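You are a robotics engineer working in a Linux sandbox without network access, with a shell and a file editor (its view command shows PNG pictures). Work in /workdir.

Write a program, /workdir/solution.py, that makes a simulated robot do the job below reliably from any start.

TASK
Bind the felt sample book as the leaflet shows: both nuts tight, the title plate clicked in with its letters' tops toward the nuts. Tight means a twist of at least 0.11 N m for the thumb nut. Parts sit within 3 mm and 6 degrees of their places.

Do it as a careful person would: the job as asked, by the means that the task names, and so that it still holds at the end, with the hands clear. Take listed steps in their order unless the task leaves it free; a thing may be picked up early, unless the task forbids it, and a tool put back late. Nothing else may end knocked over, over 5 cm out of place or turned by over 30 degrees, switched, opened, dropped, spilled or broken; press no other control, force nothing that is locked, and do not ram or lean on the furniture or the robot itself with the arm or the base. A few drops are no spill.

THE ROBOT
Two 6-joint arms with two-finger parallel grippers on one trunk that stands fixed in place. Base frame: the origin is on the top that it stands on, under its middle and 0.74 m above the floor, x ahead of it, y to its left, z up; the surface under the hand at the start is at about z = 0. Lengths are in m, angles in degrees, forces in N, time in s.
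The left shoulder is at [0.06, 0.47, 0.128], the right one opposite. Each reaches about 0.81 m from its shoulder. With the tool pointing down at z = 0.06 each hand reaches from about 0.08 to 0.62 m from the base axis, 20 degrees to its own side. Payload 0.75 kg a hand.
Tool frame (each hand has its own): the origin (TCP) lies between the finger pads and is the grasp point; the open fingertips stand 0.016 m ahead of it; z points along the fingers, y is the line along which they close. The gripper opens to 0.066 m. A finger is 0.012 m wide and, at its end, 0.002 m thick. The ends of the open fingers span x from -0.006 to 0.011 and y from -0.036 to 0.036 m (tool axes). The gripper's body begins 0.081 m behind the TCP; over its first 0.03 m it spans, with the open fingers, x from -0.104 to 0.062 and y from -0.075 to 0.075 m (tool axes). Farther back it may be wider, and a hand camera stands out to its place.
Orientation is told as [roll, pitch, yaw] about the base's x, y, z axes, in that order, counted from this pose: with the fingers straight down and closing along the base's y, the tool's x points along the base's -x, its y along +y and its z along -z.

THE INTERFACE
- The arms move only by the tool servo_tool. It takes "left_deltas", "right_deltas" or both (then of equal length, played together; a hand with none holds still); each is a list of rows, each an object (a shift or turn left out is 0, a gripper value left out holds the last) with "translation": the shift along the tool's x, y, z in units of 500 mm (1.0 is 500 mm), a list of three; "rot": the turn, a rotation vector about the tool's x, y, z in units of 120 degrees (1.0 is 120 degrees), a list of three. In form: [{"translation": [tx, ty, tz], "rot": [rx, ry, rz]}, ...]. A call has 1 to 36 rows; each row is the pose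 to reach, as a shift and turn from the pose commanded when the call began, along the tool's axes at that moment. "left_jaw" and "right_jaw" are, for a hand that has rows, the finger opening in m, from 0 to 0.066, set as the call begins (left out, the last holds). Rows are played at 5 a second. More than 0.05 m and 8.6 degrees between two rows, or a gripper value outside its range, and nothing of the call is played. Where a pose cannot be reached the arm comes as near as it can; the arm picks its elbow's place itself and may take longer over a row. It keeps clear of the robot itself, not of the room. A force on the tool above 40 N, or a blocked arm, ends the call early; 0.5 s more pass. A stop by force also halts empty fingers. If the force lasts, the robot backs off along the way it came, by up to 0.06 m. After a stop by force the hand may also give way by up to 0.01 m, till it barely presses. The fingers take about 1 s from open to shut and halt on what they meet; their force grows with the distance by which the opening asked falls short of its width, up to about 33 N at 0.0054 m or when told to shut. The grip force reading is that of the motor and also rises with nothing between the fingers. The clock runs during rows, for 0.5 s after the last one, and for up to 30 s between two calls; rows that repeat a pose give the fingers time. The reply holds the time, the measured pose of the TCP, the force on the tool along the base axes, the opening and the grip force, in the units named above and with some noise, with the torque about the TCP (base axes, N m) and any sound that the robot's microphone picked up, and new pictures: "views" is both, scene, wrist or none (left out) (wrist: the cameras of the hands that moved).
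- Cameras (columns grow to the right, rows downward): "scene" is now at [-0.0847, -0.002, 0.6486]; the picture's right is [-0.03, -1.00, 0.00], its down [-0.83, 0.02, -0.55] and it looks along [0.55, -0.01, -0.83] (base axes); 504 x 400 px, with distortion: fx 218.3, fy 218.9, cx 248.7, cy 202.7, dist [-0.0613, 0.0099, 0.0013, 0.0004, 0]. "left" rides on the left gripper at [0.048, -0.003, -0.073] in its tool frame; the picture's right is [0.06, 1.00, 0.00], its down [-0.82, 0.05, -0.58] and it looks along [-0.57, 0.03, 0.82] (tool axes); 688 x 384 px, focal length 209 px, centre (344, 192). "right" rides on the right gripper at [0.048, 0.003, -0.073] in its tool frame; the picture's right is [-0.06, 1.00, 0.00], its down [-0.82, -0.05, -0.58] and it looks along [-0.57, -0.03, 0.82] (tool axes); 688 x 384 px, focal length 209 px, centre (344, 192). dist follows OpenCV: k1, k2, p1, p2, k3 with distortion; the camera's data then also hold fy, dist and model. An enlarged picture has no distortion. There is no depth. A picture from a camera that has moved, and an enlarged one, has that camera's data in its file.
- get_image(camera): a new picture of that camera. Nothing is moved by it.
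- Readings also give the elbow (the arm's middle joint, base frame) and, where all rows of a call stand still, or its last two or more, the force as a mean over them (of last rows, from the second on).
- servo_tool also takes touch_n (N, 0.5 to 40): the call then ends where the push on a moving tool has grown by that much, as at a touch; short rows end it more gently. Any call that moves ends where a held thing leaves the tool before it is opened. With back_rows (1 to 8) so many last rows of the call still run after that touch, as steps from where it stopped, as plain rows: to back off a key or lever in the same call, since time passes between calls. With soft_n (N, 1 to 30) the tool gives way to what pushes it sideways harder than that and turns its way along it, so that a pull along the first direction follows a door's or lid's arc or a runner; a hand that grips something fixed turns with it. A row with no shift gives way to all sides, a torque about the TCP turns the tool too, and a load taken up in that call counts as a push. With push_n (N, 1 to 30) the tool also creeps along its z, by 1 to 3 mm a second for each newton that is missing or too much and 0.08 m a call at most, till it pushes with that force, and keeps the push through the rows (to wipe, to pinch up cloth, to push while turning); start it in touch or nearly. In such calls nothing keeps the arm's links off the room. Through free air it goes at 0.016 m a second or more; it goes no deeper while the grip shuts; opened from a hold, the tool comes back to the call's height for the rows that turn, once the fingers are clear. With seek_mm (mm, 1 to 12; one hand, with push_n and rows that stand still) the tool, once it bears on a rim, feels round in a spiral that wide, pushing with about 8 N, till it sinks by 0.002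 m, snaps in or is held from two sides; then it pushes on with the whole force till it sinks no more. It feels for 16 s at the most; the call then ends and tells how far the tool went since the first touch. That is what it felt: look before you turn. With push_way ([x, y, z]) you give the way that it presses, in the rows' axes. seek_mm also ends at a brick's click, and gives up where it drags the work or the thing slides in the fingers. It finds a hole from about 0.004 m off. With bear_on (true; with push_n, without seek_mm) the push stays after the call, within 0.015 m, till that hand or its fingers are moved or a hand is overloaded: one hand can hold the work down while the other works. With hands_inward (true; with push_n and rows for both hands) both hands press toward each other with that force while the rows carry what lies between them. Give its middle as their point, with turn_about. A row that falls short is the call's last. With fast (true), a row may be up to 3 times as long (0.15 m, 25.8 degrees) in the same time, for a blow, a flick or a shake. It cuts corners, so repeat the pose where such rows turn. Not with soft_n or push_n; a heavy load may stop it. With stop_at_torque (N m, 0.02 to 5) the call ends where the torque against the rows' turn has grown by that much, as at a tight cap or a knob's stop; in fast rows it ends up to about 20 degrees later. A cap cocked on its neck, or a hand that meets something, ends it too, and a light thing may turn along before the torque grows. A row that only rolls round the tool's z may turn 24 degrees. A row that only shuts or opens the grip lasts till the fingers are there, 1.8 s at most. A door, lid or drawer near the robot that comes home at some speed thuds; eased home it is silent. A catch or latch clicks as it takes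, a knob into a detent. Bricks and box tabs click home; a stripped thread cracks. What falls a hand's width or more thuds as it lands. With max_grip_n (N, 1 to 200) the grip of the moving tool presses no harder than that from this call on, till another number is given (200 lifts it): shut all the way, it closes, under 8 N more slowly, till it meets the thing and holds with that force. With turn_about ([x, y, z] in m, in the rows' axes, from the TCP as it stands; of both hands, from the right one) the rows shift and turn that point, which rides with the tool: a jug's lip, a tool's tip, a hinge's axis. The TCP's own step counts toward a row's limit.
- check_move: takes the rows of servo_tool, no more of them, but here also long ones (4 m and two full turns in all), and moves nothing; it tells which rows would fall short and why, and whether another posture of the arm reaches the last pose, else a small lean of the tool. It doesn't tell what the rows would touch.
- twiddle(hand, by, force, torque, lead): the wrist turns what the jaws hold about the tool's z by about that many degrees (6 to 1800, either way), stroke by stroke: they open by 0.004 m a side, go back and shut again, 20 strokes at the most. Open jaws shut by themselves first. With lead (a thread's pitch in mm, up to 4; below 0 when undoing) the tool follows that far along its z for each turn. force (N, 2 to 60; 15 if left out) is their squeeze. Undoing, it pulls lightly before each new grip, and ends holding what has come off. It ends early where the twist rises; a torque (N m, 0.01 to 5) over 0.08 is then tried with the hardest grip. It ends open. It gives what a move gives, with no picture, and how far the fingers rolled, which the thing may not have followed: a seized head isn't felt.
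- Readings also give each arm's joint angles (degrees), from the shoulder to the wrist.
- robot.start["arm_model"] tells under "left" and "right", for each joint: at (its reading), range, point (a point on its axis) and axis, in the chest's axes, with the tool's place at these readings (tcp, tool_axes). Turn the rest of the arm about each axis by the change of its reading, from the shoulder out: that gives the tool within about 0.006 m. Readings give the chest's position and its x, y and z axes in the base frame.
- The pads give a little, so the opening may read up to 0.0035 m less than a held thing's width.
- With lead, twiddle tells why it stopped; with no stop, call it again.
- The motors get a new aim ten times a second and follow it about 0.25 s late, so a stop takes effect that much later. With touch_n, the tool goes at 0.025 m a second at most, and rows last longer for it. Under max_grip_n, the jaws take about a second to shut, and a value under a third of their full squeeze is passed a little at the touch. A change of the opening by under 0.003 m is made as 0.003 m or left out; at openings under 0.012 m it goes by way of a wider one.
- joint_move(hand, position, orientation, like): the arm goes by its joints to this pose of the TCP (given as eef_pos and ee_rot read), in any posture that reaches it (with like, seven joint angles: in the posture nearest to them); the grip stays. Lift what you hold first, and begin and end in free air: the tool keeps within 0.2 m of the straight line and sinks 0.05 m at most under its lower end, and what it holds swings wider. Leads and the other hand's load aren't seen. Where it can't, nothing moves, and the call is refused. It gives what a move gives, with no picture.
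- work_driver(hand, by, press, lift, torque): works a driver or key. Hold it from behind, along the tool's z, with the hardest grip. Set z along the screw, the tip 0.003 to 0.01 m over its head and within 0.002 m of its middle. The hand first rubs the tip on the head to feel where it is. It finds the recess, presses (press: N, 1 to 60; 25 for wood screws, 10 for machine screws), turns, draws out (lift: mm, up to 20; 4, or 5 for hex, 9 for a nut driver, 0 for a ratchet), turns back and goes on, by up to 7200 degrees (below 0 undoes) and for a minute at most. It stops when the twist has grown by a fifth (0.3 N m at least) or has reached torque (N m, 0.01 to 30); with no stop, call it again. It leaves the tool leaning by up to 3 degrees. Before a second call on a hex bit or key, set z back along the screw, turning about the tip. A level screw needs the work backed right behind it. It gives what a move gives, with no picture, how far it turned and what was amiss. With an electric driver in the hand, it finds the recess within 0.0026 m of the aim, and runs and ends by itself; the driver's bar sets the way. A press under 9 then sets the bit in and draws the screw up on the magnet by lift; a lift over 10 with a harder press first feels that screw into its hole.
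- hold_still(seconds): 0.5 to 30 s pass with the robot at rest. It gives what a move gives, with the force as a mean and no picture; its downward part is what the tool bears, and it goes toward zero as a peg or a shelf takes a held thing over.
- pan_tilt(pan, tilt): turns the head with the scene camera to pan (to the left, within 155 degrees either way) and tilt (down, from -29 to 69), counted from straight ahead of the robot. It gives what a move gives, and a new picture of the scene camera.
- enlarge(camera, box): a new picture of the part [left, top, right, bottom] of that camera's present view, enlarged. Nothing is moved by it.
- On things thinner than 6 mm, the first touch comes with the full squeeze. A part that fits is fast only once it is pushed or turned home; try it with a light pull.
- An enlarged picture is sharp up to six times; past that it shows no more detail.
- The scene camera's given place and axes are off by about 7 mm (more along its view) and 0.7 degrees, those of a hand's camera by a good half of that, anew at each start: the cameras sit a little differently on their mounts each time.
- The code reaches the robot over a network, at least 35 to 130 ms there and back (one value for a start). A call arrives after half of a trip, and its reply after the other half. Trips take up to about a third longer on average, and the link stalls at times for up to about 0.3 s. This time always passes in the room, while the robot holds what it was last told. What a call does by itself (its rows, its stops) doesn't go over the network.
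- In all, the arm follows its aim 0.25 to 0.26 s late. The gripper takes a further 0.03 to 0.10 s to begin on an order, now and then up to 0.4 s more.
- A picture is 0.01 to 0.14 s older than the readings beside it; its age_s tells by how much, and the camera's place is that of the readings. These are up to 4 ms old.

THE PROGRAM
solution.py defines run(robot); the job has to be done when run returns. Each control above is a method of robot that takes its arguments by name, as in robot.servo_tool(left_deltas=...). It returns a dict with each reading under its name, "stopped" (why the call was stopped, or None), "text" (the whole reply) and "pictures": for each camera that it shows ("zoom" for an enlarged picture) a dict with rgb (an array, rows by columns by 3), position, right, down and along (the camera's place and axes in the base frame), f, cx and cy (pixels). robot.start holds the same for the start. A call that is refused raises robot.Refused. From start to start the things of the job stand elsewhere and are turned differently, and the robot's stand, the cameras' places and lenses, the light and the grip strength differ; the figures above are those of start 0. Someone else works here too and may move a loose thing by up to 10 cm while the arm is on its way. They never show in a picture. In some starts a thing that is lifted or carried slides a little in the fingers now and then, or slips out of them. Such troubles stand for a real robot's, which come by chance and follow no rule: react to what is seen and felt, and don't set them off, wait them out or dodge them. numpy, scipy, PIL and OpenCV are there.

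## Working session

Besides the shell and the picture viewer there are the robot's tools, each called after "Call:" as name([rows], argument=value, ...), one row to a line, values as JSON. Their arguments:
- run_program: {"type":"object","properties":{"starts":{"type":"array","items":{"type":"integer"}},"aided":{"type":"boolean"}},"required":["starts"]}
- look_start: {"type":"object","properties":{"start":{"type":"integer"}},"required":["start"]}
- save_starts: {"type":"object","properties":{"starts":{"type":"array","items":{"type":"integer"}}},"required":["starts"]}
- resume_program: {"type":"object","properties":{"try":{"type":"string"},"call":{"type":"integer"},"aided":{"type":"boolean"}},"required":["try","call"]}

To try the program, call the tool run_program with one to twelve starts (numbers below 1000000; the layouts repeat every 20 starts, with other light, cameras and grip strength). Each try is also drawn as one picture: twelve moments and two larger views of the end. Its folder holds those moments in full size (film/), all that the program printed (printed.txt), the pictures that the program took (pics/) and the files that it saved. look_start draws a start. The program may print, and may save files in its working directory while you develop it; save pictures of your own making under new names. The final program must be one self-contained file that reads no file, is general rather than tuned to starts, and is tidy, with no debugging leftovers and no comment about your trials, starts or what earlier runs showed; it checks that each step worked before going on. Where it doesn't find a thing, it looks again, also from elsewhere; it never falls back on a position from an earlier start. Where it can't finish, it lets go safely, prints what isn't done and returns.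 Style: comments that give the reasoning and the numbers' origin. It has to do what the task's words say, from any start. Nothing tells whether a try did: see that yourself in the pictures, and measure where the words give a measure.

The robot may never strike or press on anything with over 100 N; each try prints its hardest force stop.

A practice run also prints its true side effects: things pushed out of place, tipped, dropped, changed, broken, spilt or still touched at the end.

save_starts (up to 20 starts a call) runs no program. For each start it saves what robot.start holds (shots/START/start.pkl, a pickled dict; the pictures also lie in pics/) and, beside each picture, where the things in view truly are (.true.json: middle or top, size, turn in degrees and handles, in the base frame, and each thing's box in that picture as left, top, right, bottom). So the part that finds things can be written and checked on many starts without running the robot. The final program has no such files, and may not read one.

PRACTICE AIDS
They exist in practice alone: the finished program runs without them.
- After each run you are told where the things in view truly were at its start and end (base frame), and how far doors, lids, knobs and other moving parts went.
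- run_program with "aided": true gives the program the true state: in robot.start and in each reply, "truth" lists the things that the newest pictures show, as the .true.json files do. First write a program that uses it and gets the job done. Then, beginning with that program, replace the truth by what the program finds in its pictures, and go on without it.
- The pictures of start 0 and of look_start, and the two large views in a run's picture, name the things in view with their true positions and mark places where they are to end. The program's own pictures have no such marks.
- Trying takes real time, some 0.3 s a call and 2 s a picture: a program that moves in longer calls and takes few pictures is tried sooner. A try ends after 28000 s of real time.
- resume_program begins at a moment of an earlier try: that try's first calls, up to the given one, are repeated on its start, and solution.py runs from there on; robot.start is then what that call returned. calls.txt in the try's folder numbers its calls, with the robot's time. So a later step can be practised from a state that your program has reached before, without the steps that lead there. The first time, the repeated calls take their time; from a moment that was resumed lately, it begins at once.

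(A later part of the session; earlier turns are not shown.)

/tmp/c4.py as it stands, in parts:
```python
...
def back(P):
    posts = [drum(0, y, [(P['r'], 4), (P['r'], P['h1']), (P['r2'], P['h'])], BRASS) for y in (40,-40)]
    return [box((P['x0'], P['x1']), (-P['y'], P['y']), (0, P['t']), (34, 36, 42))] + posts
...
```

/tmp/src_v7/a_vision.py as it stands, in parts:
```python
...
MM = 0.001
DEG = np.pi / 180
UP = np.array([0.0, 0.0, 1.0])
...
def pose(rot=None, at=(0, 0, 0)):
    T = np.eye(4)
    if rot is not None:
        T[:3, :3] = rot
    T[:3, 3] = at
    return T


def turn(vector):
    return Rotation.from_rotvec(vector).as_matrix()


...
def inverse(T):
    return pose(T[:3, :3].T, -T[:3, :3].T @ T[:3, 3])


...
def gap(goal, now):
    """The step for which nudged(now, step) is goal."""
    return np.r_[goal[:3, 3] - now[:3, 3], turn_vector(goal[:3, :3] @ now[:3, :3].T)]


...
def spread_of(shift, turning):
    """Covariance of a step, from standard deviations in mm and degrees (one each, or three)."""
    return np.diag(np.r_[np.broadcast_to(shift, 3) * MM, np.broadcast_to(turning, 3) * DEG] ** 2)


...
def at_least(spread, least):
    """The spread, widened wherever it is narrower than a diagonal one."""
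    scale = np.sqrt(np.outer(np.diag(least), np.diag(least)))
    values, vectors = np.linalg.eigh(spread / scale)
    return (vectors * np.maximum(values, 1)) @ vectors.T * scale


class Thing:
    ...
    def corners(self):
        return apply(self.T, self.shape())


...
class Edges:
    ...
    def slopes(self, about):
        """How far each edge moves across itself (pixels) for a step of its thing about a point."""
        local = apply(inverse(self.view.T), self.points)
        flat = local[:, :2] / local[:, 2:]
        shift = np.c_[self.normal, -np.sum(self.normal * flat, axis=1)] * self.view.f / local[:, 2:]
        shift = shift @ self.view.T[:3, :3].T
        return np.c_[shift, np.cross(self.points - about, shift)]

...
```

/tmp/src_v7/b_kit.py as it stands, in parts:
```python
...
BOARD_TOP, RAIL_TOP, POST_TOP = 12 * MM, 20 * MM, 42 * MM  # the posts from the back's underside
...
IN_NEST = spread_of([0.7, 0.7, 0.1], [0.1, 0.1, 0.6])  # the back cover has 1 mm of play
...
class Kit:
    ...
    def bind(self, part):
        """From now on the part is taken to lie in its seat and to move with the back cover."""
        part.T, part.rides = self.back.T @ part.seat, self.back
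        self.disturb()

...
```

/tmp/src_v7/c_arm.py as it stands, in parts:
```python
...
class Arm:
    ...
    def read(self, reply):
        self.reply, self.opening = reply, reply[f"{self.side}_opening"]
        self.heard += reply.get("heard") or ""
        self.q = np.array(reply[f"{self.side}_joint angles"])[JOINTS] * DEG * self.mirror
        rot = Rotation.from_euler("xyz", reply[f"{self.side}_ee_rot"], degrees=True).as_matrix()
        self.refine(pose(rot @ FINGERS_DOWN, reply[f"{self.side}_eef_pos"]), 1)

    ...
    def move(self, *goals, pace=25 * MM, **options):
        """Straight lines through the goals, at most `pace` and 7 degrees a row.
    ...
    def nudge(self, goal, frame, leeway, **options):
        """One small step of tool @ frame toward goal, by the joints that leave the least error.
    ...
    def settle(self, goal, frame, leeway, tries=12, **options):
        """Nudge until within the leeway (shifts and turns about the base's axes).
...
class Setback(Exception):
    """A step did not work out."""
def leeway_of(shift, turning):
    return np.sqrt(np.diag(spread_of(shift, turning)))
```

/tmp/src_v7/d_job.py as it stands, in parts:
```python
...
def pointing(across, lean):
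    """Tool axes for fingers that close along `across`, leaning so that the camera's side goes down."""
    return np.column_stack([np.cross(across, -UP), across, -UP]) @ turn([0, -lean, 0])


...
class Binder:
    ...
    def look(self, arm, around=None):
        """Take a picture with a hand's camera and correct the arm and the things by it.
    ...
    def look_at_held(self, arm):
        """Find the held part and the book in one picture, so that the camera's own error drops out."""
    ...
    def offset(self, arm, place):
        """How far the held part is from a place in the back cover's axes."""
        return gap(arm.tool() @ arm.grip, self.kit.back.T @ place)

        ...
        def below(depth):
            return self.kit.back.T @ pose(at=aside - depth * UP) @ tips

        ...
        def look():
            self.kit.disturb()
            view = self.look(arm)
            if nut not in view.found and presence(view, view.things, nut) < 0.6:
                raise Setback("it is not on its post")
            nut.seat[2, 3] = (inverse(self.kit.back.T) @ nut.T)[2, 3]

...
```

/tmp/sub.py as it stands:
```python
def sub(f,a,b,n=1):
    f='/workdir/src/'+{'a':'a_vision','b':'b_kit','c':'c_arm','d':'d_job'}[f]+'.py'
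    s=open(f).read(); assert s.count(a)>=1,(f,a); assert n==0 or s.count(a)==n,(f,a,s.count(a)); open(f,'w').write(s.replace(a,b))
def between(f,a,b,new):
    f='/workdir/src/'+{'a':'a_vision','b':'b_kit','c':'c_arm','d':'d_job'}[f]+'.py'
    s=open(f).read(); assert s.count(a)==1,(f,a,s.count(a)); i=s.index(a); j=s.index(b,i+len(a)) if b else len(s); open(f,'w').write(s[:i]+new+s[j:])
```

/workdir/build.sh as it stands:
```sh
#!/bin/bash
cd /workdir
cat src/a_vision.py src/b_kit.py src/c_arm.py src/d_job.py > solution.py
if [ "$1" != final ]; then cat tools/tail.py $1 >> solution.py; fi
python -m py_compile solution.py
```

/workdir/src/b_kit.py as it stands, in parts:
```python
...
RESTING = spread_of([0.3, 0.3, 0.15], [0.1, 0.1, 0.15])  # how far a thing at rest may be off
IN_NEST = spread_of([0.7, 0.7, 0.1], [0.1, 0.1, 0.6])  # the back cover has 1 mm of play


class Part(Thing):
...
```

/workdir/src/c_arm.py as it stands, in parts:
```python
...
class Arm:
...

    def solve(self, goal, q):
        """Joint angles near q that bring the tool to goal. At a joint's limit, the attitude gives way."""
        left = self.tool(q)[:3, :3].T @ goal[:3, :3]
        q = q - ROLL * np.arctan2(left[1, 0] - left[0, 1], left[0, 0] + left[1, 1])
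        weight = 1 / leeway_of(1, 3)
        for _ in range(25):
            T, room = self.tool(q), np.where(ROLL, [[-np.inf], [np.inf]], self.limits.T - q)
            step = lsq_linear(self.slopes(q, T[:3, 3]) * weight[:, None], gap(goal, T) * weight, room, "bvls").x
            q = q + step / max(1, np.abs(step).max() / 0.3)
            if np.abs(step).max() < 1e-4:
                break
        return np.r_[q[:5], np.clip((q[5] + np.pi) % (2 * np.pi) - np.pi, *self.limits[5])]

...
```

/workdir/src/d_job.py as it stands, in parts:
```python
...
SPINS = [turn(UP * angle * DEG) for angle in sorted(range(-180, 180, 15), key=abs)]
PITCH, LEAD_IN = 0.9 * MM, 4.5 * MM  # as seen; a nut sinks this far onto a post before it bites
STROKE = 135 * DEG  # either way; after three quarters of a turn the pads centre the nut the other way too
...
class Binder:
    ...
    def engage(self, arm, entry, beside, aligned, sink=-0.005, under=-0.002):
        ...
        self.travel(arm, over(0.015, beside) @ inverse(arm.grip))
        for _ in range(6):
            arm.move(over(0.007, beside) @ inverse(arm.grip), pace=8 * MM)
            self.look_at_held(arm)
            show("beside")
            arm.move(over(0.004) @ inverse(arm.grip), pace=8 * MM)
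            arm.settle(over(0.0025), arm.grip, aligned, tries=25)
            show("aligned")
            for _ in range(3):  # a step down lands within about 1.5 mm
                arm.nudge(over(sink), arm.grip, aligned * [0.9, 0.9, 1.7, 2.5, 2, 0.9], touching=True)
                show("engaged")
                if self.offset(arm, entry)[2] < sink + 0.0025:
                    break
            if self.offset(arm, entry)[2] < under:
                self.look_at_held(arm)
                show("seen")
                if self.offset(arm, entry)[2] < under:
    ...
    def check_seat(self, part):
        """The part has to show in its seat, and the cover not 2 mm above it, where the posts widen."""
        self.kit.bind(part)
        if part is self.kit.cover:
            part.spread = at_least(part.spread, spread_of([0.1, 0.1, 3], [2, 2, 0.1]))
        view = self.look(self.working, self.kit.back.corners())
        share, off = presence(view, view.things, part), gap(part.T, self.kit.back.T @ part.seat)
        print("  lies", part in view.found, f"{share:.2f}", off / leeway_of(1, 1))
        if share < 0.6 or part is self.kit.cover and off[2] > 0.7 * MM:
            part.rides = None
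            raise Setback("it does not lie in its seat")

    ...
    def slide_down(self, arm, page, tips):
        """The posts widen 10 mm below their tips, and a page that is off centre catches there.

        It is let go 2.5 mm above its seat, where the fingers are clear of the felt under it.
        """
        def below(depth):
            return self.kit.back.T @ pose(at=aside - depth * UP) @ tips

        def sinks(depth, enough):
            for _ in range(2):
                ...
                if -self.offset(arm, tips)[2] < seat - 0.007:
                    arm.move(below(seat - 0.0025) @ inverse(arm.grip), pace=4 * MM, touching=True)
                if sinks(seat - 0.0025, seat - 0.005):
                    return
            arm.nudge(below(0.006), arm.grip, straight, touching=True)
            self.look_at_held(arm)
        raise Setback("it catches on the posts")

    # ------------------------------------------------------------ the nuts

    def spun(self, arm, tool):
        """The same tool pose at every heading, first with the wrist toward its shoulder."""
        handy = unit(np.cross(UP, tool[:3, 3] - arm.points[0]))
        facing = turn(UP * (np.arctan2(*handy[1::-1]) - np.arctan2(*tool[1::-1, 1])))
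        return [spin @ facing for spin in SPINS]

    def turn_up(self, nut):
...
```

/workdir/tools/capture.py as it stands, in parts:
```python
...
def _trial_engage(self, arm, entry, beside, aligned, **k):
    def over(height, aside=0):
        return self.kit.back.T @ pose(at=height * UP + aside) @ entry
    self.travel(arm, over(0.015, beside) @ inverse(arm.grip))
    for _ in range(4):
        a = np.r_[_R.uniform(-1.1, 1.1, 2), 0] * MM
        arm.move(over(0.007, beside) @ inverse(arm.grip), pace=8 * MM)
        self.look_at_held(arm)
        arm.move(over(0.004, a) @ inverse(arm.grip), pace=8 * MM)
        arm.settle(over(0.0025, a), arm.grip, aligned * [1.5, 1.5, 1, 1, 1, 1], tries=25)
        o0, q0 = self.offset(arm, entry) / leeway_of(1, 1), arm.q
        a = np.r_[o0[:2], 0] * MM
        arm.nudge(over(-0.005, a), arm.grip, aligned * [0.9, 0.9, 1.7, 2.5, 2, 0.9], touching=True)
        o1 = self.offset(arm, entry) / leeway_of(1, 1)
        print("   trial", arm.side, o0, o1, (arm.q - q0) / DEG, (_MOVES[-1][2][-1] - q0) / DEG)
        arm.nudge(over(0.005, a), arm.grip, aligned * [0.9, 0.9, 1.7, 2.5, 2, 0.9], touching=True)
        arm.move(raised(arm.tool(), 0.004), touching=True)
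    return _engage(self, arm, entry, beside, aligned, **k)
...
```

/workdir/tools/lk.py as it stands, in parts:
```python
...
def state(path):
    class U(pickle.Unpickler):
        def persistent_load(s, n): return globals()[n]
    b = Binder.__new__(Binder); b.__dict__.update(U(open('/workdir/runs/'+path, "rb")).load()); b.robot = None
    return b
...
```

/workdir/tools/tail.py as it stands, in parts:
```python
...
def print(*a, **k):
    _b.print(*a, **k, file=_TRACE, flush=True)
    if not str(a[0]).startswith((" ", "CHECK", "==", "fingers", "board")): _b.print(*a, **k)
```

View /tmp/m.png

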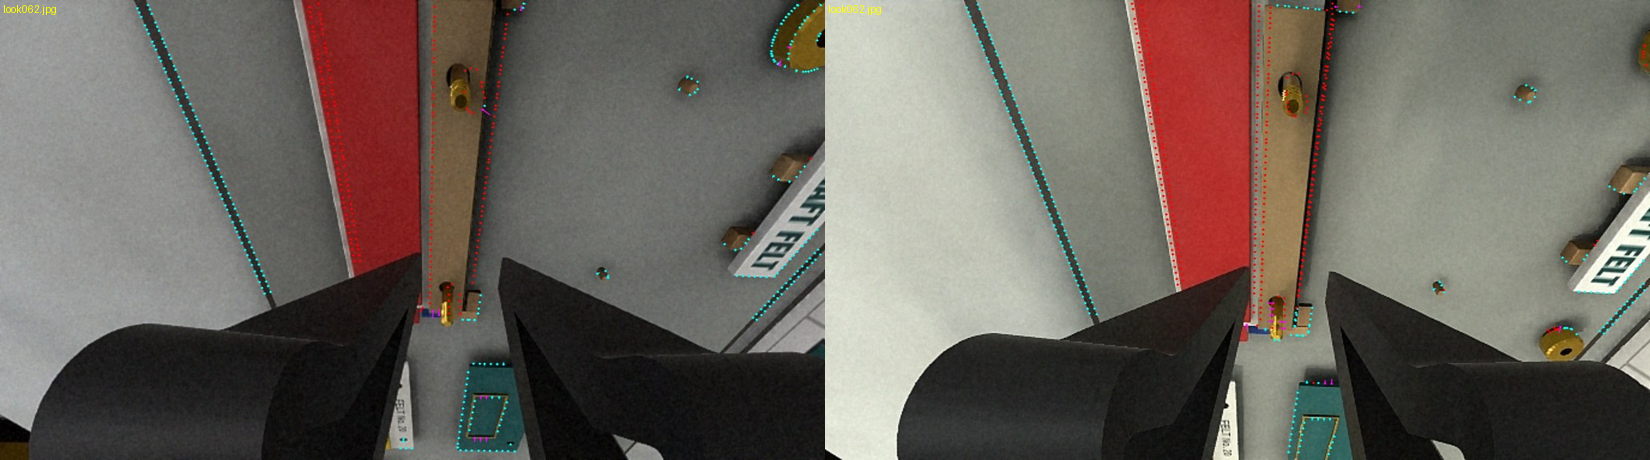

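```bash
cd /workdir; cat > /tmp/e.py <<'EOF'
exec(open('/tmp/sub.py').read())
sub('c','''    def solve(self, goal, q):''','''    def arched(self, T, height):
        """T raised along the shoulder's arc, which slopes outward by about one in seven.

        For a plumb step the wrist would have to help, and having less friction it would start first.
        """
        out = T[:3, 3] - [*self.points[0][:2], self.points[1][2]]
        return pose(at=height * (UP - out[2] * (out - out[2] * UP) / np.sum(out[:2] ** 2))) @ T

    def solve(self, goal, q):''')
sub('d','''            return self.kit.back.T @ pose(at=height * UP + aside) @ entry
''','''            return arm.arched(self.kit.back.T @ pose(at=aside * np.ones(3)) @ entry, height)
''')
sub('d','''        self.kit.bind(part)
        if part is self.kit.cover:
            part.spread = at_least(part.spread, spread_of([0.1, 0.1, 3], [2, 2, 0.1]))
        view = self.look(self.working, self.kit.back.corners())
''','''        for spread in (IN_NEST, JOLTED):
            self.kit.bind(part)
            self.kit.back.spread = spread
            if part is self.kit.cover:
                part.spread = at_least(part.spread, spread_of([0.1, 0.1, 3], [2, 2, 0.1]))
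            view = self.look(self.working, self.kit.back.corners())
            if part in view.found:
                break
''')
sub('b','''# the back cover has 1 mm of play
''','''# the back cover has 1 mm of play
JOLTED = spread_of([2, 1, 0.1], [0.1, 0.1, 0.8])  # an opening finger can push it right across that
''')
between('d','''        def below(depth):''','''    # ------------------------------------------------------------ the nuts''','''        def below(depth, centred=LEDGE):
            return arm.arched(self.kit.back.T @ pose(at=aside - centred * UP) @ tips, centred - depth)

        def sinks(goal, enough):
            for _ in range(2):
                if -self.offset(arm, tips)[2] < enough:
                    arm.nudge(goal, arm.grip, straight, touching=True)
                    show("ledge" if enough == past else "down")
            return -self.offset(arm, tips)[2] >= past

        def show(what):
            print("  ", what, self.offset(arm, tips) / leeway_of(1, 1), arm.reply[f"{arm.side}_force"])

        seat = POST_TOP - page.seat[2, 3]
        past, straight = min(LEDGE + 0.002, seat - 0.0007), leeway_of([0.4, 0.4, 2], [2, 3, 0.3])
        for k in range(10):
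            # The pictures may be half a millimetre off, so the later tries spiral out that far.
            aside = turn(UP * k * 137.5 * DEG)[0] * 0.25 * MM * np.sqrt(k)
            arm.settle(below(0.006), arm.grip, leeway_of([0.6, 0.6, 2.5], [1.2, 2, 0.45]), tries=8, touching=True)
            show("centred")
            if sinks(below(min(0.015, seat + 0.001)), past):
                end = below(seat - 0.0025, centred=seat - 0.0025)
                if -self.offset(arm, tips)[2] < seat - 0.007:
                    arm.move(end @ inverse(arm.grip), pace=4 * MM, touching=True)
                if sinks(end, seat - 0.005):
                    return
            arm.nudge(below(0.006), arm.grip, straight, touching=True)
            self.look_at_held(arm)
        raise Setback("it catches on the posts")

''')
sub('d','''        """The posts widen 10 mm below their tips, and a page that is off centre catches there.''','''        """A page that is off centre catches where the posts widen.''')
sub('d','''PITCH, LEAD_IN =''','''LEDGE = 10 * MM  # the posts' threaded ends are this long, and thinner than the rest
PITCH, LEAD_IN =''')
s=open('/workdir/tools/capture.py').read()
s=s.replace("return self.kit.back.T @ pose(at=height * UP + aside) @ entry","return arm.arched(self.kit.back.T @ pose(at=aside * np.ones(3)) @ entry, height)")
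s=s.replace("        a = np.r_[o0[:2], 0] * MM\n","        o0[:2] -= gap(over(o0[2] * MM), over(0))[:2] / MM\n        a = np.r_[o0[:2], 0] * MM\n")
s=s.replace("range(4)","range(3)").replace("uniform(-1.1, 1.1, 2)","uniform(-1.5, 1.5, 2)")
open('/workdir/tools/capture.py','w').write(s)
EOF
python /tmp/e.py; ./build.sh tools/capture.py; python - <<'EOF'
import pickle,numpy as np
exec(open('/workdir/tools/lk.py').read())
b=state('050_start121/'+sorted(os.listdir('/workdir/runs/050_start121'))[-3]) if 0 else state('050_start121/'+os.path.basename(sorted(glob.glob('/workdir/runs/050_start121/state*'))[0]))
for a in b.arms:
    T=pose(at=(0.323,-0.01,0.054)); print(a.points[:2], gap(a.arched(T,1),T)[:3])
    tool=pose(pointing(np.array([a.sign,0,0.]),0.2),T[:3,3]); q=a.solve(tool,a.easy); w=a.slopes(q,T[:3,3])[:3,1]; print(w/w[2])
EOF
```

```text
[[0.06 0.47 0.08]
 [0.06 0.47 0.13]] [ 0.06 -0.12  1.  ]
[ 0.07 -0.12  1.  ]
[[ 0.06 -0.47  0.08]
 [ 0.06 -0.47  0.13]] [0.07 0.12 1.  ]
[0.07 0.12 1.  ]
```

Call:
run_program(starts=[133,152,121,146,123,136,140,130], aided=true)

```text
start 133: the program ran to its end; ended at 1723 s after 1337 calls; force stops 0; side effects: none; picture: runs/052_start133/film.png
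truly, at the start (base frame, m): green sample leaf middle [0.275, 0.164, 0.022], turned -90.0 degrees; spacer strip middle [0.275, 0.325, 0.022], turned -90.0 degrees; blue sample leaf middle [0.455, -0.186, 0.022], turned -90.0 degrees; spacer strip middle [0.365, 0.325, 0.022], turned -90.0 degrees; red sample leaf middle [0.455, 0.164, 0.022], turned -90.0 degrees; spacer strip middle [0.455, 0.325, 0.022], turned -90.0 degrees; yellow sample leaf middle [0.275, -0.186, 0.022], turned -90.0 degrees; spacer strip middle [0.275, -0.345, 0.022], turned -90.0 degrees; pink sample leaf middle [0.365, 0.164, 0.022], turned -90.0 degrees; spacer strip middle [0.365, -0.345, 0.022], turned -90.0 degrees; front cover middle [0.365, -0.181, 0.023], turned -90.0 degrees; thumb nut middle [0.478, 0.058, 0.019], turned -97.0 degrees; thumb nut middle [0.361, -0.031, 0.019], turned -80.0 degrees; title plate middle [0.465, -0.01, 0.023], turned -90.0 degrees; back cover middle [0.305, -0.01, 0.033], turned -90.0 degrees; sample book kit board middle [0.365, -0.01, 0.01], turned -90.0 degrees
truly, at the end (base frame, m): green sample leaf middle [0.305, -0.013, 0.019], turned -90.0 degrees; spacer strip middle [0.324, -0.011, 0.02], turned -90.0 degrees; blue sample leaf middle [0.306, -0.012, 0.024], turned -90.0 degrees; red sample leaf middle [0.306, -0.011, 0.029], turned -90.0 degrees; spacer strip middle [0.323, -0.01, 0.03], turned -90.0 degrees; yellow sample leaf middle [0.306, -0.011, 0.034], turned -90.0 degrees; spacer strip middle [0.324, -0.01, 0.035], turned -90.0 degrees; pink sample leaf middle [0.306, -0.012, 0.038], turned -90.0 degrees; spacer strip middle [0.323, -0.01, 0.04], turned -90.0 degrees; front cover middle [0.306, -0.007, 0.043], turned -90.0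 degrees; thumb nut middle [0.478, 0.058, 0.019], turned -97.0 degrees; thumb nut middle [0.361, -0.031, 0.019], turned -80.0 degrees; title plate middle [0.465, -0.01, 0.023], turned -90.0 degrees; back cover middle [0.305, -0.01, 0.033], turned -90.0 degrees; sample book kit board middle [0.365, -0.01, 0.01], turned -90.0 degrees
green leaf: it does not go on
green leaf: it does not go on
green leaf: it does not go on
green leaf: it does not go on
pink leaf: stopped in row 3 (left hand): the held thing left the tool; the commanded pose is now the measured one
pink leaf: it lay badly and has been moved
spacer 5: stopped in row 3 (right hand): the held thing left the tool; the commanded pose is now the measured one
real 1248 cpu 109

start 152: the program ran to its end; ended at 819 s after 648 calls; force stops 0; side effects: none; picture: runs/052_start152/film.png
truly, at the start (base frame, m): green sample leaf middle [0.275, 0.164, 0.022], turned -90.0 degrees; spacer strip middle [0.275, 0.325, 0.022], turned -90.0 degrees; blue sample leaf middle [0.455, -0.186, 0.022], turned -90.0 degrees; spacer strip middle [0.365, 0.325, 0.022], turned -90.0 degrees; red sample leaf middle [0.455, 0.164, 0.022], turned -90.0 degrees; spacer strip middle [0.455, 0.325, 0.022], turned -90.0 degrees; yellow sample leaf middle [0.275, -0.186, 0.022], turned -90.0 degrees; spacer strip middle [0.275, -0.345, 0.022], turned -90.0 degrees; pink sample leaf middle [0.365, 0.164, 0.022], turned -90.0 degrees; spacer strip middle [0.365, -0.345, 0.022], turned -90.0 degrees; front cover middle [0.365, -0.181, 0.023], turned -90.0 degrees; thumb nut middle [0.477, -0.079, 0.019], turned 68.0 degrees; thumb nut middle [0.437, 0.047, 0.019], turned 71.0 degrees; title plate middle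 [0.465, -0.01, 0.023], turned -90.0 degrees; back cover middle [0.305, -0.01, 0.033], turned -90.0 degrees; sample book kit board middle [0.365, -0.01, 0.01], turned -90.0 degrees
truly, at the end (base frame, m): green sample leaf middle [0.304, -0.013, 0.019], turned -90.0 degrees; spacer strip middle [0.322, -0.012, 0.02], turned -90.0 degrees; blue sample leaf middle [0.304, -0.013, 0.024], turned -90.0 degrees; red sample leaf middle [0.305, -0.013, 0.029], turned -90.0 degrees; yellow sample leaf middle [0.305, -0.013, 0.034], turned -90.0 degrees; spacer strip middle [0.323, -0.011, 0.035], turned -90.0 degrees; pink sample leaf middle [0.303, -0.012, 0.038], turned -90.0 degrees; spacer strip middle [0.322, -0.012, 0.04], turned -90.0 degrees; front cover middle [0.304, -0.008, 0.043], turned -89.0 degrees; thumb nut middle [0.477, -0.079, 0.019], turned 68.0 degrees; thumb nut middle [0.437, 0.047, 0.019], turned 71.0 degrees; title plate middle [0.465, -0.01, 0.023], turned -90.0 degrees; back cover middle [0.304, -0.011, 0.033], turned -90.0 degrees; sample book kit board middle [0.365, -0.01, 0.01], turned -90.0 degrees
real 635 cpu 36

start 121: the program ran to its end; ended at 894 s after 671 calls; force stops 0; side effects: none; picture: runs/052_start121/film.png
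truly, at the start (base frame, m): green sample leaf middle [0.275, 0.164, 0.022], turned -90.0 degrees; spacer strip middle [0.275, 0.325, 0.022], turned -90.0 degrees; blue sample leaf middle [0.455, -0.186, 0.022], turned -90.0 degrees; spacer strip middle [0.365, 0.325, 0.022], turned -90.0 degrees; red sample leaf middle [0.455, 0.164, 0.022], turned -90.0 degrees; spacer strip middle [0.455, 0.325, 0.022], turned -90.0 degrees; yellow sample leaf middle [0.275, -0.186, 0.022], turned -90.0 degrees; spacer strip middle [0.275, -0.345, 0.022], turned -90.0 degrees; pink sample leaf middle [0.365, 0.164, 0.022], turned -90.0 degrees; spacer strip middle [0.365, -0.345, 0.022], turned -90.0 degrees; front cover middle [0.365, -0.181, 0.023], turned -90.0 degrees; thumb nut middle [0.47, 0.05, 0.019], turned 125.0 degrees; thumb nut middle [0.456, -0.071, 0.019], turned 67.0 degrees; title plate middle [0.465, -0.01, 0.023], turned -90.0 degrees; back cover middle [0.305, -0.01, 0.033], turned -90.0 degrees; sample book kit board middle [0.365, -0.01, 0.01], turned -90.0 degrees
truly, at the end (base frame, m): green sample leaf middle [0.305, -0.013, 0.019], turned -90.0 degrees; spacer strip middle [0.323, -0.012, 0.02], turned -90.0 degrees; blue sample leaf middle [0.304, -0.013, 0.024], turned -90.0 degrees; red sample leaf middle [0.305, -0.013, 0.029], turned -90.0 degrees; spacer strip middle [0.323, -0.011, 0.03], turned -90.0 degrees; yellow sample leaf middle [0.306, -0.013, 0.034], turned -90.0 degrees; spacer strip middle [0.323, -0.01, 0.035], turned -90.0 degrees; pink sample leaf middle [0.304, -0.013, 0.038], turned -90.0 degrees; spacer strip middle [0.322, -0.011, 0.04], turned -90.0 degrees; front cover middle [0.305, -0.007, 0.043], turned -90.0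 degrees; thumb nut middle [0.47, 0.05, 0.019], turned 125.0 degrees; thumb nut middle [0.456, -0.071, 0.019], turned 67.0 degrees; title plate middle [0.465, -0.01, 0.023], turned -90.0 degrees; back cover middle [0.305, -0.011, 0.033], turned -90.0 degrees; sample book kit board middle [0.365, -0.01, 0.01], turned -90.0 degrees
yellow leaf: stopped in row 4 (right hand): the held thing left the tool; the commanded pose is now the measured one
real 667 cpu 43

start 146: the program ran to its end; ended at 862 s after 680 calls; force stops 0; side effects: none; picture: runs/052_start146/film.png
truly, at the start (base frame, m): green sample leaf middle [0.275, 0.114, 0.022], turned -90.0 degrees; spacer strip middle [0.275, 0.275, 0.022], turned -90.0 degrees; blue sample leaf middle [0.455, -0.236, 0.022], turned -90.0 degrees; spacer strip middle [0.365, 0.275, 0.022], turned -90.0 degrees; red sample leaf middle [0.455, 0.114, 0.022], turned -90.0 degrees; spacer strip middle [0.455, 0.275, 0.022], turned -90.0 degrees; yellow sample leaf middle [0.275, -0.236, 0.022], turned -90.0 degrees; spacer strip middle [0.275, -0.395, 0.022], turned -90.0 degrees; pink sample leaf middle [0.365, 0.114, 0.022], turned -90.0 degrees; spacer strip middle [0.365, -0.395, 0.022], turned -90.0 degrees; front cover middle [0.365, -0.231, 0.023], turned -90.0 degrees; thumb nut middle [0.423, -0.029, 0.019], turned -172.0 degrees; thumb nut middle [0.387, -0.145, 0.019], turned 150.0 degrees; title plate middle [0.465, -0.06, 0.023], turned -90.0 degrees; back cover middle [0.305, -0.06, 0.033], turned -90.0 degrees; sample book kit board middle [0.365, -0.06, 0.01], turned -90.0 degrees
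truly, at the end (base frame, m): green sample leaf middle [0.304, -0.062, 0.019], turned -90.0 degrees; blue sample leaf middle [0.304, -0.061, 0.024], turned -90.0 degrees; red sample leaf middle [0.305, -0.062, 0.029], turned -89.0 degrees; spacer strip middle [0.323, -0.06, 0.03], turned -90.0 degrees; yellow sample leaf middle [0.304, -0.061, 0.034], turned -90.0 degrees; spacer strip middle [0.322, -0.061, 0.035], turned -90.0 degrees; pink sample leaf middle [0.304, -0.062, 0.038], turned -90.0 degrees; spacer strip middle [0.323, -0.061, 0.04], turned -90.0 degrees; front cover middle [0.305, -0.056, 0.043], turned -90.0 degrees; thumb nut middle [0.423, -0.029, 0.019], turned -172.0 degrees; thumb nut middle [0.387, -0.145, 0.019], turned 150.0 degrees; title plate middle [0.465, -0.06, 0.023], turned -90.0 degrees; back cover middle [0.305, -0.06, 0.033], turned -90.0 degrees; sample book kit board middle [0.365, -0.06, 0.01], turned -90.0 degrees
real 639 cpu 38

start 123: the program ran to its end; ended at 830 s after 630 calls; force stops 0; side effects: none; picture: runs/052_start123/film.png
truly, at the start (base frame, m): green sample leaf middle [0.275, 0.164, 0.022], turned -90.0 degrees; spacer strip middle [0.275, 0.325, 0.022], turned -90.0 degrees; blue sample leaf middle [0.455, -0.186, 0.022], turned -90.0 degrees; spacer strip middle [0.365, 0.325, 0.022], turned -90.0 degrees; red sample leaf middle [0.455, 0.164, 0.022], turned -90.0 degrees; spacer strip middle [0.455, 0.325, 0.022], turned -90.0 degrees; yellow sample leaf middle [0.275, -0.186, 0.022], turned -90.0 degrees; spacer strip middle [0.275, -0.345, 0.022], turned -90.0 degrees; pink sample leaf middle [0.365, 0.164, 0.022], turned -90.0 degrees; spacer strip middle [0.365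, -0.345, 0.022], turned -90.0 degrees; front cover middle [0.365, -0.181, 0.023], turned -90.0 degrees; thumb nut middle [0.49, 0.051, 0.019], turned 110.0 degrees; thumb nut middle [0.377, -0.03, 0.019], turned -80.0 degrees; title plate middle [0.465, -0.01, 0.023], turned -90.0 degrees; back cover middle [0.305, -0.01, 0.033], turned -90.0 degrees; sample book kit board middle [0.365, -0.01, 0.01], turned -90.0 degrees
truly, at the end (base frame, m): green sample leaf middle [0.305, -0.013, 0.019], turned -90.0 degrees; spacer strip middle [0.322, -0.011, 0.02], turned -90.0 degrees; blue sample leaf middle [0.304, -0.013, 0.024], turned -90.0 degrees; red sample leaf middle [0.304, -0.013, 0.029], turned -90.0 degrees; yellow sample leaf middle [0.305, -0.012, 0.034], turned -90.0 degrees; spacer strip middle [0.322, -0.011, 0.035], turned -90.0 degrees; pink sample leaf middle [0.304, -0.012, 0.038], turned -90.0 degrees; spacer strip middle [0.322, -0.011, 0.04], turned -90.0 degrees; front cover middle [0.304, -0.007, 0.043], turned -89.0 degrees; thumb nut middle [0.49, 0.051, 0.019], turned 110.0 degrees; thumb nut middle [0.377, -0.03, 0.019], turned -80.0 degrees; title plate middle [0.465, -0.01, 0.023], turned -90.0 degrees; back cover middle [0.304, -0.011, 0.033], turned -90.0 degrees; sample book kit board middle [0.365, -0.01, 0.01], turned -90.0 degrees
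real 588 cpu 39

start 136: the program ran to its end; ended at 846 s after 607 calls; force stops 0; side effects: none; picture: runs/052_start136/film.png
truly, at the start (base frame, m): green sample leaf middle [0.275, 0.164, 0.022], turned -90.0 degrees; spacer strip middle [0.275, 0.325, 0.022], turned -90.0 degrees; blue sample leaf middle [0.455, -0.186, 0.022], turned -90.0 degrees; spacer strip middle [0.365, 0.325, 0.022], turned -90.0 degrees; red sample leaf middle [0.455, 0.164, 0.022], turned -90.0 degrees; spacer strip middle [0.455, 0.325, 0.022], turned -90.0 degrees; yellow sample leaf middle [0.275, -0.186, 0.022], turned -90.0 degrees; spacer strip middle [0.275, -0.345, 0.022], turned -90.0 degrees; pink sample leaf middle [0.365, 0.164, 0.022], turned -90.0 degrees; spacer strip middle [0.365, -0.345, 0.022], turned -90.0 degrees; front cover middle [0.365, -0.181, 0.023], turned -90.0 degrees; thumb nut middle [0.367, -0.071, 0.019], turned -84.0 degrees; thumb nut middle [0.428, 0.046, 0.019], turned 131.0 degrees; title plate middle [0.465, -0.01, 0.023], turned -90.0 degrees; back cover middle [0.305, -0.01, 0.033], turned -90.0 degrees; sample book kit board middle [0.365, -0.01, 0.01], turned -90.0 degrees
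truly, at the end (base frame, m): green sample leaf middle [0.305, -0.012, 0.019], turned -90.0 degrees; blue sample leaf middle [0.305, -0.012, 0.024], turned -90.0 degrees; red sample leaf middle [0.305, -0.012, 0.029], turned -90.0 degrees; spacer strip middle [0.323, -0.01, 0.03], turned -90.0 degrees; yellow sample leaf middle [0.303, -0.013, 0.034], turned -90.0 degrees; spacer strip middle [0.322, -0.011, 0.035], turned -90.0 degrees; pink sample leaf middle [0.304, -0.013, 0.038], turned -90.0 degrees; spacer strip middle [0.321, -0.011, 0.04], turned -90.0 degrees; front cover middle [0.305, -0.007, 0.043], turned -89.0 degrees; thumb nut middle [0.367, -0.071, 0.019], turned -84.0 degrees; thumb nut middle [0.428, 0.046, 0.019], turned 131.0 degrees; title plate middle [0.465, -0.01, 0.023], turned -90.0 degrees; back cover middle [0.304, -0.011, 0.033], turned -90.0 degrees; sample book kit board middle [0.365, -0.01, 0.01], turned -90.0 degrees
green leaf: stopped in row 5 (left hand): the held thing left the tool; the commanded pose is now the measured one
pink leaf: stopped in row 4 (left hand): the held thing left the tool; the commanded pose is now the measured one
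front cover: stopped in row 14 (right hand): the held thing left the tool; the commanded pose is now the measured one
real 641 cpu 63

start 140: the program ran to its end; ended at 800 s after 612 calls; force stops 0; side effects: none; picture: runs/052_start140/film.png
truly, at the start (base frame, m): green sample leaf middle [0.275, 0.164, 0.022], turned -90.0 degrees; spacer strip middle [0.275, 0.325, 0.022], turned -90.0 degrees; blue sample leaf middle [0.455, -0.186, 0.022], turned -90.0 degrees; spacer strip middle [0.365, 0.325, 0.022], turned -90.0 degrees; red sample leaf middle [0.455, 0.164, 0.022], turned -90.0 degrees; spacer strip middle [0.455, 0.325, 0.022], turned -90.0 degrees; yellow sample leaf middle [0.275, -0.186, 0.022], turned -90.0 degrees; spacer strip middle [0.275, -0.345, 0.022], turned -90.0 degrees; pink sample leaf middle [0.365, 0.164, 0.022], turned -90.0 degrees; spacer strip middle [0.365, -0.345, 0.022], turned -90.0 degrees; front cover middle [0.365, -0.181, 0.023], turned -90.0 degrees; thumb nut middle [0.43, 0.059, 0.019], turned 75.0 degrees; thumb nut middle [0.388, 0.02, 0.019], turned -176.0 degrees; title plate middle [0.465, -0.01, 0.023], turned -90.0 degrees; back cover middle [0.305, -0.01, 0.033], turned -90.0 degrees; sample book kit board middle [0.365, -0.01, 0.01], turned -90.0 degrees
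truly, at the end (base frame, m): green sample leaf middle [0.304, -0.011, 0.019], turned -90.0 degrees; spacer strip middle [0.321, -0.01, 0.02], turned -90.0 degrees; blue sample leaf middle [0.304, -0.01, 0.024], turned -90.0 degrees; spacer strip middle [0.322, -0.009, 0.025], turned -90.0 degrees; red sample leaf middle [0.303, -0.011, 0.029], turned -90.0 degrees; spacer strip middle [0.321, -0.009, 0.03], turned -90.0 degrees; yellow sample leaf middle [0.304, -0.012, 0.034], turned -90.0 degrees; spacer strip middle [0.322, -0.01, 0.035], turned -90.0 degrees; pink sample leaf middle [0.303, -0.011, 0.038], turned -90.0 degrees; spacer strip middle [0.322, -0.009, 0.04], turned -90.0 degrees; front cover middle [0.304, -0.005, 0.043], turned -90.0 degrees; thumb nut middle [0.43, 0.059, 0.019], turned 75.0 degrees; thumb nut middle [0.388, 0.02, 0.019], turned -176.0 degrees; title plate middle [0.465, -0.01, 0.023], turned -90.0 degrees; back cover middle [0.304, -0.01, 0.033], turned -90.0 degrees; sample book kit board middle [0.365, -0.01, 0.01], turned -90.0 degrees
real 576 cpu 37

start 130: the program ran to its end; ended at 838 s after 645 calls; force stops 0; side effects: none; picture: runs/052_start130/film.png
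truly, at the start (base frame, m): green sample leaf middle [0.275, 0.214, 0.022], turned -90.0 degrees; spacer strip middle [0.275, 0.375, 0.022], turned -90.0 degrees; blue sample leaf middle [0.455, -0.136, 0.022], turned -90.0 degrees; spacer strip middle [0.365, 0.375, 0.022], turned -90.0 degrees; red sample leaf middle [0.455, 0.214, 0.022], turned -90.0 degrees; spacer strip middle [0.455, 0.375, 0.022], turned -90.0 degrees; yellow sample leaf middle [0.275, -0.136, 0.022], turned -90.0 degrees; spacer strip middle [0.275, -0.295, 0.022], turned -90.0 degrees; pink sample leaf middle [0.365, 0.214, 0.022], turned -90.0 degrees; spacer strip middle [0.365, -0.295, 0.022], turned -90.0 degrees; front cover middle [0.365, -0.131, 0.023], turned -90.0 degrees; thumb nut middle [0.524, -0.004, 0.011], turned 2.0 degrees; thumb nut middle [0.397, 0.106, 0.019], turned 6.0 degrees; title plate middle [0.465, 0.04, 0.023], turned -90.0 degrees; back cover middle [0.305, 0.04, 0.033], turned -90.0 degrees; sample book kit board middle [0.365, 0.04, 0.01], turned -90.0 degrees
truly, at the end (base frame, m): green sample leaf middle [0.303, 0.04, 0.019], turned -90.0 degrees; spacer strip middle [0.322, 0.041, 0.02], turned -90.0 degrees; blue sample leaf middle [0.303, 0.039, 0.024], turned -90.0 degrees; spacer strip middle [0.322, 0.041, 0.025], turned -90.0 degrees; red sample leaf middle [0.303, 0.04, 0.029], turned -90.0 degrees; spacer strip middle [0.322, 0.041, 0.03], turned -90.0 degrees; yellow sample leaf middle [0.303, 0.039, 0.034], turned -90.0 degrees; spacer strip middle [0.322, 0.041, 0.035], turned -90.0 degrees; pink sample leaf middle [0.304, 0.04, 0.038], turned -90.0 degrees; spacer strip middle [0.322, 0.04, 0.04], turned -90.0 degrees; front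 cover middle [0.304, 0.044, 0.043], turned -89.0 degrees; thumb nut middle [0.524, -0.004, 0.011], turned 2.0 degrees; thumb nut middle [0.397, 0.106, 0.019], turned 6.0 degrees; title plate middle [0.465, 0.04, 0.023], turned -90.0 degrees; back cover middle [0.304, 0.04, 0.033], turned -90.0 degrees; sample book kit board middle [0.365, 0.04, 0.01], turned -90.0 degrees
real 643 cpu 39
```

```bash
cd /workdir; ./build.sh; python tools/cap.py 052;  python tools/summ2.py 052 | grep -v "b1l1$" | cut -c1-500; sed -n '/^== green/,/^== spacer 1/p' runs/052_start133/trace.txt | cut -c1-170 | head -70
```

```text
left ('leaf', 'cover') 78 0.72 centre,radius,soft [-0.47  0.6   1.9  -0.46] [0.26 0.3  0.29 0.15]
    z when not ok [-1.22 -1.13 -1.12 -0.9  -0.87 -0.68 -0.43 -0.29 -0.26 -0.23 -0.03  0.18  0.19  0.21  0.22  0.41  0.47  0.54  0.62  0.66  0.74  0.84]
    joints used [0.   1.   0.   0.   0.   0.18] mean step [0.   0.79 0.   0.   0.   0.01]
right ('leaf', 'cover') 72 0.92 centre,radius,soft [ 0.22 -0.12  2.78 -0.5 ] [0.53 0.41 0.86 0.36]
    z when not ok [-1.6  -1.54 -1.4  -1.05 -0.16  0.9 ]
    joints used [0.   1.   0.   0.   0.   0.15] mean step [ 0.    0.85  0.    0.    0.   -0.  ]
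left ('spacer',) 72 0.71 centre,radius,soft [-0.19  0.79  1.96 -0.43] [0.27 0.29 0.27 0.13]
    z when not ok [-1.49 -1.44 -1.42 -1.28 -1.24 -1.19 -1.02 -0.79 -0.62 -0.6  -0.49 -0.38 -0.34 -0.15 -0.14 -0.04  0.37  0.58  0.66  1.37  2.03]
    joints used [0.   1.   0.   0.   0.   0.19] mean step [0.   0.79 0.   0.   0.   0.  ]
right ('spacer',) 48 0.96 centre,radius,soft [-0.32 -0.25  2.38 -0.11] [0.42 0.31 0.37 0.09]
    z when not ok [-0.98 -0.45]
    joints used [0.   1.   0.   0.   0.   0.17] mean step [0.   0.84 0.   0.   0.   0.01]
{('121', 'left'): np.float64(0.61), ('121', 'right'): np.float64(0.92), ('123', 'left'): np.float64(0.5), ('123', 'right'): np.float64(1.0), ('130', 'left'): np.float64(0.89), ('130', 'right'): np.float64(0.87), ('133', 'left'): np.float64(0.56), ('133', 'right'): np.float64(0.94), ('136', 'left'): np.float64(0.8), ('136', 'right'): np.float64(1.0), ('140', 'left'): np.float64(0.89), ('140', 'right'): np.float64(0.93), ('146', 'left'): np.float64(0.89), ('146', 'right'): np.float64(0.87), ('152', 'left'): np.float64(0.67), ('152', 'right'): np.float64(0.93)}
## 052_start121
   spacer 2 b1l2
   red leaf b1l3
   yellow leaf STOP382 !stopped in row 4 (right hand): the held thing left the tool;! seen1x146@0deg[332,-9,32] b0l0
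   pink leaf b2l1
   front cover !real 667 cpu 43! b1l2
## 052_start123
   red leaf b1l3
## 052_start130
   blue leaf b2l1
   spacer 2 b1l2
   red leaf b1l3
   spacer 3 b1l2
   pink leaf b1l5
## 052_start133
   green leaf !it does not go on! seen1x207@0deg[279,167,20] !it does not go on! seen1x212@0deg[280,167,20] !it does not go on! seen1x206@1deg[281,168,21] !it does not go on! seen1x202@1deg[282,168,21] b28l5
   spacer 1 b2l2
   blue leaf b1l2
   spacer 2 b3l1
   spacer 3 b1l7
   spacer 5 STOP1272 !stopped in row 3 (right hand): the held thing left the tool;! seen1x73@0deg[309,-8,39] b1l0
   front cover !real 1248 cpu 109! b1l3
## 052_start136
   pink leaf STOP486 !stopped in row 4 (left hand): the held thing left the tool; ! seen1x157@0deg[307,-14,37] b0l0
## 052_start140
## 052_start146
## 052_start152
   spacer 2 b1l5
   front cover !real 635 cpu 36! b1l2
== green leaf
  look 10 call 35 left blur 1.6 met 0.94 of 595 back cover:26/28 thumb nut:0/0 thumb nut:6/12
  shut 0.0508 [ -17.64   -4.04    0.44 1000.  ]
  look 11 call 41 left blur 1.5 met 0.91 of 600 back cover:30/36 green leaf:194/224 thumb nut:0/0 thumb nut:35/41
   back moved [ 1.8  -0.15  0.01  0.   -0.    0.11] grip [ 1.93 -0.4  -0.44 -0.97  0.08  0.17]
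   trial left [-0.97  1.36  2.38  0.14  0.46 -0.17] [-1.6   0.31 -4.    0.46  0.79  0.04] [ 0.08  0.74 -0.09  0.11 -0.23  0.24] [0.   0.78 0.   0.   0.   0.17]
  look 12 call 48 left blur 0.6 met 0.89 of 573 back cover:18/34 green leaf:191/222 thumb nut:0/0 thumb nut:33/39
   back moved [ 0.73  0.02  0.   -0.    0.    0.16] grip [ 0.06 -0.    0.04  0.05 -0.08 -0.04]
   trial left [ 0.17  0.25  2.26  0.08 -0.06 -0.17] [ 0.38  0.42  0.41  0.34  0.06 -0.18] [-0.02  0.24 -0.1  -0.03  0.15 -0.01] [0.   0.77 0.   0.   0.   0.  ]
  look 13 call 55 left blur 0.5 met 0.92 of 581 back cover:25/33 green leaf:187/218 thumb nut:0/0 thumb nut:40/43
   back moved [ 0.22 -0.02  0.   -0.   -0.    0.29] grip [-0.03 -0.01 -0.07 -0.12 -0.26  0.06]
   trial left [ 0.39  0.94  3.17  0.19 -0.04  0.03] [0.61 0.67 0.62 0.5  0.13 0.  ] [-0.01  0.39 -0.23 -0.01  0.2  -0.01] [0.   0.87 0.   0.   0.   0.  ]
  look 14 call 70 left blur 0.4 met 0.90 of 578 back cover:20/34 green leaf:187/216 thumb nut:0/0 thumb nut:36/40
   back moved [ 0.58 -0.08  0.01 -0.   -0.    0.12] grip [-0.12  0.02 -0.05 -0.07 -0.42  0.02]
   beside [-13.28  -2.15   5.69  -0.43  -0.13  -0.  ] [-0.6, 2.0, -1.5]
   aligned [-0.27 -0.27  3.64 -0.07  0.27  0.01] [-0.2, -1.1, -0.7]
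   engaged [-0.08  0.01  0.2   0.33  0.35 -0.03] [-0.5, 1.7, 2.4]
   engaged [ 0.02 -0.19  0.21  0.31  0.33 -0.03] [-3.5, 5.6, 0.2]
   engaged [ 0.52 -0.56  0.23  0.19  0.3   0.1 ] [1.6, -2.4, 3.6]
  look 15 call 86 left blur 0.4 met 0.90 of 551 back cover:0/7 green leaf:182/214 thumb nut:0/0 thumb nut:29/37
   back moved [-0.02  0.09 -0.   -0.   -0.    0.01] grip [-0.03 -0.01  0.07  0.13 -0.07  0.  ]
   beside [-11.72  -2.27   7.25  -0.15  -0.     0.28] [-1.5, 0.5, -0.6]
   aligned [-0.05 -0.32  3.45 -0.09  0.31  0.09] [-0.7, 2.5, -1.9]
   engaged [ 0.05 -0.07  0.44  0.12  0.32  0.09] [-0.4, 1.3, 0.5]
   engaged [ 0.15 -0.29  0.34  0.08  0.36  0.05] [-2.0, 2.0, 0.7]
   engaged [ 0.21 -0.35  0.31  0.25  0.47  0.07] [0.0, 1.3, 3.3]
  look 16 call 100 left blur 0.4 met 0.90 of 559 back cover:0/6 green leaf:184/216 thumb nut:0/0 thumb nut:28/35
   back moved [0. 0. 0. 0. 0. 0.] grip [ 0.    0.01 -0.01 -0.03 -0.13  0.04]
   beside [-11.65  -2.45   6.68  -0.15  -0.38   0.28] [1.0, -1.9, -0.7]
   aligned [-0.14 -0.09  3.24  0.17  0.11 -0.15] [0.3, -0.1, 0.0]
   engaged [ 0.58 -0.78  0.45  0.16  0.05 -0.21] [0.2, -2.0, 3.0]
   engaged [ 0.68 -0.78  0.46  0.13  0.07 -0.15] [1.0, -1.6, 4.2]
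   engaged [ 0.68 -0.78  0.46  0.13  0.07 -0.15] [1.1, -2.0, 3.8]
  look 17 call 123 left blur 0.4 met 0.91 of 580 back cover:20/27 green leaf:188/219 thumb nut:0/0 thumb nut:34/41
   back moved [ 0.02  0.    0.    0.    0.   -0.19] grip [-0.01 -0.   -0.15 -0.19  0.06  0.05]
   beside [-12.16  -3.04   6.91  -0.08  -0.33   0.27] [1.0, -2.0, -0.7]
   aligned [ 0.52 -0.29  3.45 -0.15  0.05  0.11] [1.6, -2.6, 0.1]
   engaged [0.18 0.07 0.59 0.13 0.23 0.09] [-0.6, 2.0, 2.1]
   engaged [ 0.29 -0.17  0.6   0.04  0.21  0.06] [1.8, -2.7, 3.9]
   engaged [ 0.28 -0.14  0.6   0.11  0.22  0.09] [0.9, -1.4, 4.4]
  look 18 call 143 left blur 0.3 met 0.91 of 589 back cover:29/34 green leaf:188/220 thumb nut:0/0 thumb nut:36/40
   back moved [ 0.32 -0.38  0.    0.01 -0.    0.07] grip [ 0.02  0.03 -0.15 -0.24  0.11  0.06]
   beside [-12.12  -1.95   5.72   0.02  -0.38   0.06] [0.4, -1.3, -0.7]
   aligned [-0.01  0.04  3.46  0.1   0.11 -0.18] [0.7, -0.2, 0.0]
   engaged [ 0.38 -0.12  0.34  0.24  0.17 -0.16] [-1.7, 3.4, 1.0]
   engaged [ 0.48 -0.22  0.33  0.25  0.18 -0.12] [1.2, -2.3, 5.5]
   engaged [ 0.48 -0.2   0.33  0.28  0.2  -0.12] [1.2, -1.2, 4.1]
  look 19 call 151 left blur 0.3 met 0.91 of 578 back cover:23/31 green leaf:184/217 thumb nut:0/0 thumb nut:29/35
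   back moved [ 0.14 -0.01  0.    0.    0.   -0.21] grip [ 0.03 -0.03 -0.01  0.14 -0.11  0.  ]
   beside [-11.94  -2.19   6.73  -0.21  -0.15   0.21] [2.4, -3.7, 0.2]
   aligned [-0.19 -0.51  2.63 -0.12 -0.01  0.08] [-1.6, 2.4, -1.4]
   engaged [-0.12 -0.27  0.19  0.17  0.12 -0.03] [-0.6, 1.2, 1.4]
   engaged [ 0.44 -1.37  0.46 -0.08 -0.11  0.12] [-1.6, 1.7, 2.3]
   engaged [ 0.44 -1.27  0.45 -0.07 -0.1   0.12] [1.3, -2.1, 4.0]
green leaf: it does not go on
  look 20 call 169 left blur 1.1 met 0.88 of 615 back cover:3/28 thumb nut:7/7 thumb nut:9/10
  candidate [260.77 166.99  20.  ] 4.7288303
  look 21 call 171 left blur 0.9 met 0.78 of 515 back cover:9/34 thumb nut:7/9 thumb nut:7/10
  ways [(207, 0), (200, 1), (199, 2), (199, 2), (198, 2), (198, 2), (198, 1), (198, 1)] [278.66 167.43  20.02]
  look 22 call 174 right blur 1.4 met 0.91 of 472 back cover:149/170 thumb nut:0/0 thumb nut:62/62
  look 23 call 177 left blur 1.0 met 0.95 of 583 back cover:25/27 thumb nut:0/0 thumb nut:6/12
  shut 0.0508 [ -17.57   -3.35    0.01 1000.  ]
  look 24 call 183 left blur 1.2 met 0.93 of 584 back cover:23/23 green leaf:199/230 thumb nut:0/0 thumb nut:33/37
   back moved [ 0.48  0.02  0.   -0.   -0.03 -0.27] grip [ 1.61 -0.41 -0.35 -0.53  0.02 -0.15]
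   trial left [-0.92  0.65  3.61  0.14  0.04  0.04] [-0.19  0.27 -1.72  0.45  0.11  0.05] [-0.01  0.56  0.02 -0.08 -0.27 -0.01] [0.   0.92 0.   0.   0.   0.  ]
  look 25 call 189 left blur 0.5 met 0.93 of 587 back cover:34/35 green leaf:198/228 thumb nut:0/0 thumb nut:37/41
   back moved [ 0.26  0.13 -0.   -0.01 -0.03  0.32] grip [ 0.06  0.03 -0.18 -0.24 -0.27  0.03]
   trial left [-0.72 -0.04  1.98 -0.02 -0.06  0.02] [-0.98  0.91 -2.22  0.5   0.24 -0.05] [-0.04  0.42  0.01  0.02  0.18 -0.09] [0.   0.74 0.   0.   0.   0.  ]
  look 26 call 196 left blur 0.4 met 0.93 of 597 back cover:37/38 green leaf:195/224 thumb nut:0/0 thumb nut:39/43
   back moved [ 0.12 -0.08  0.   -0.   -0.03  0.05] grip [-0.06 -0.01 -0.06 -0.09 -0.06  0.05]
```

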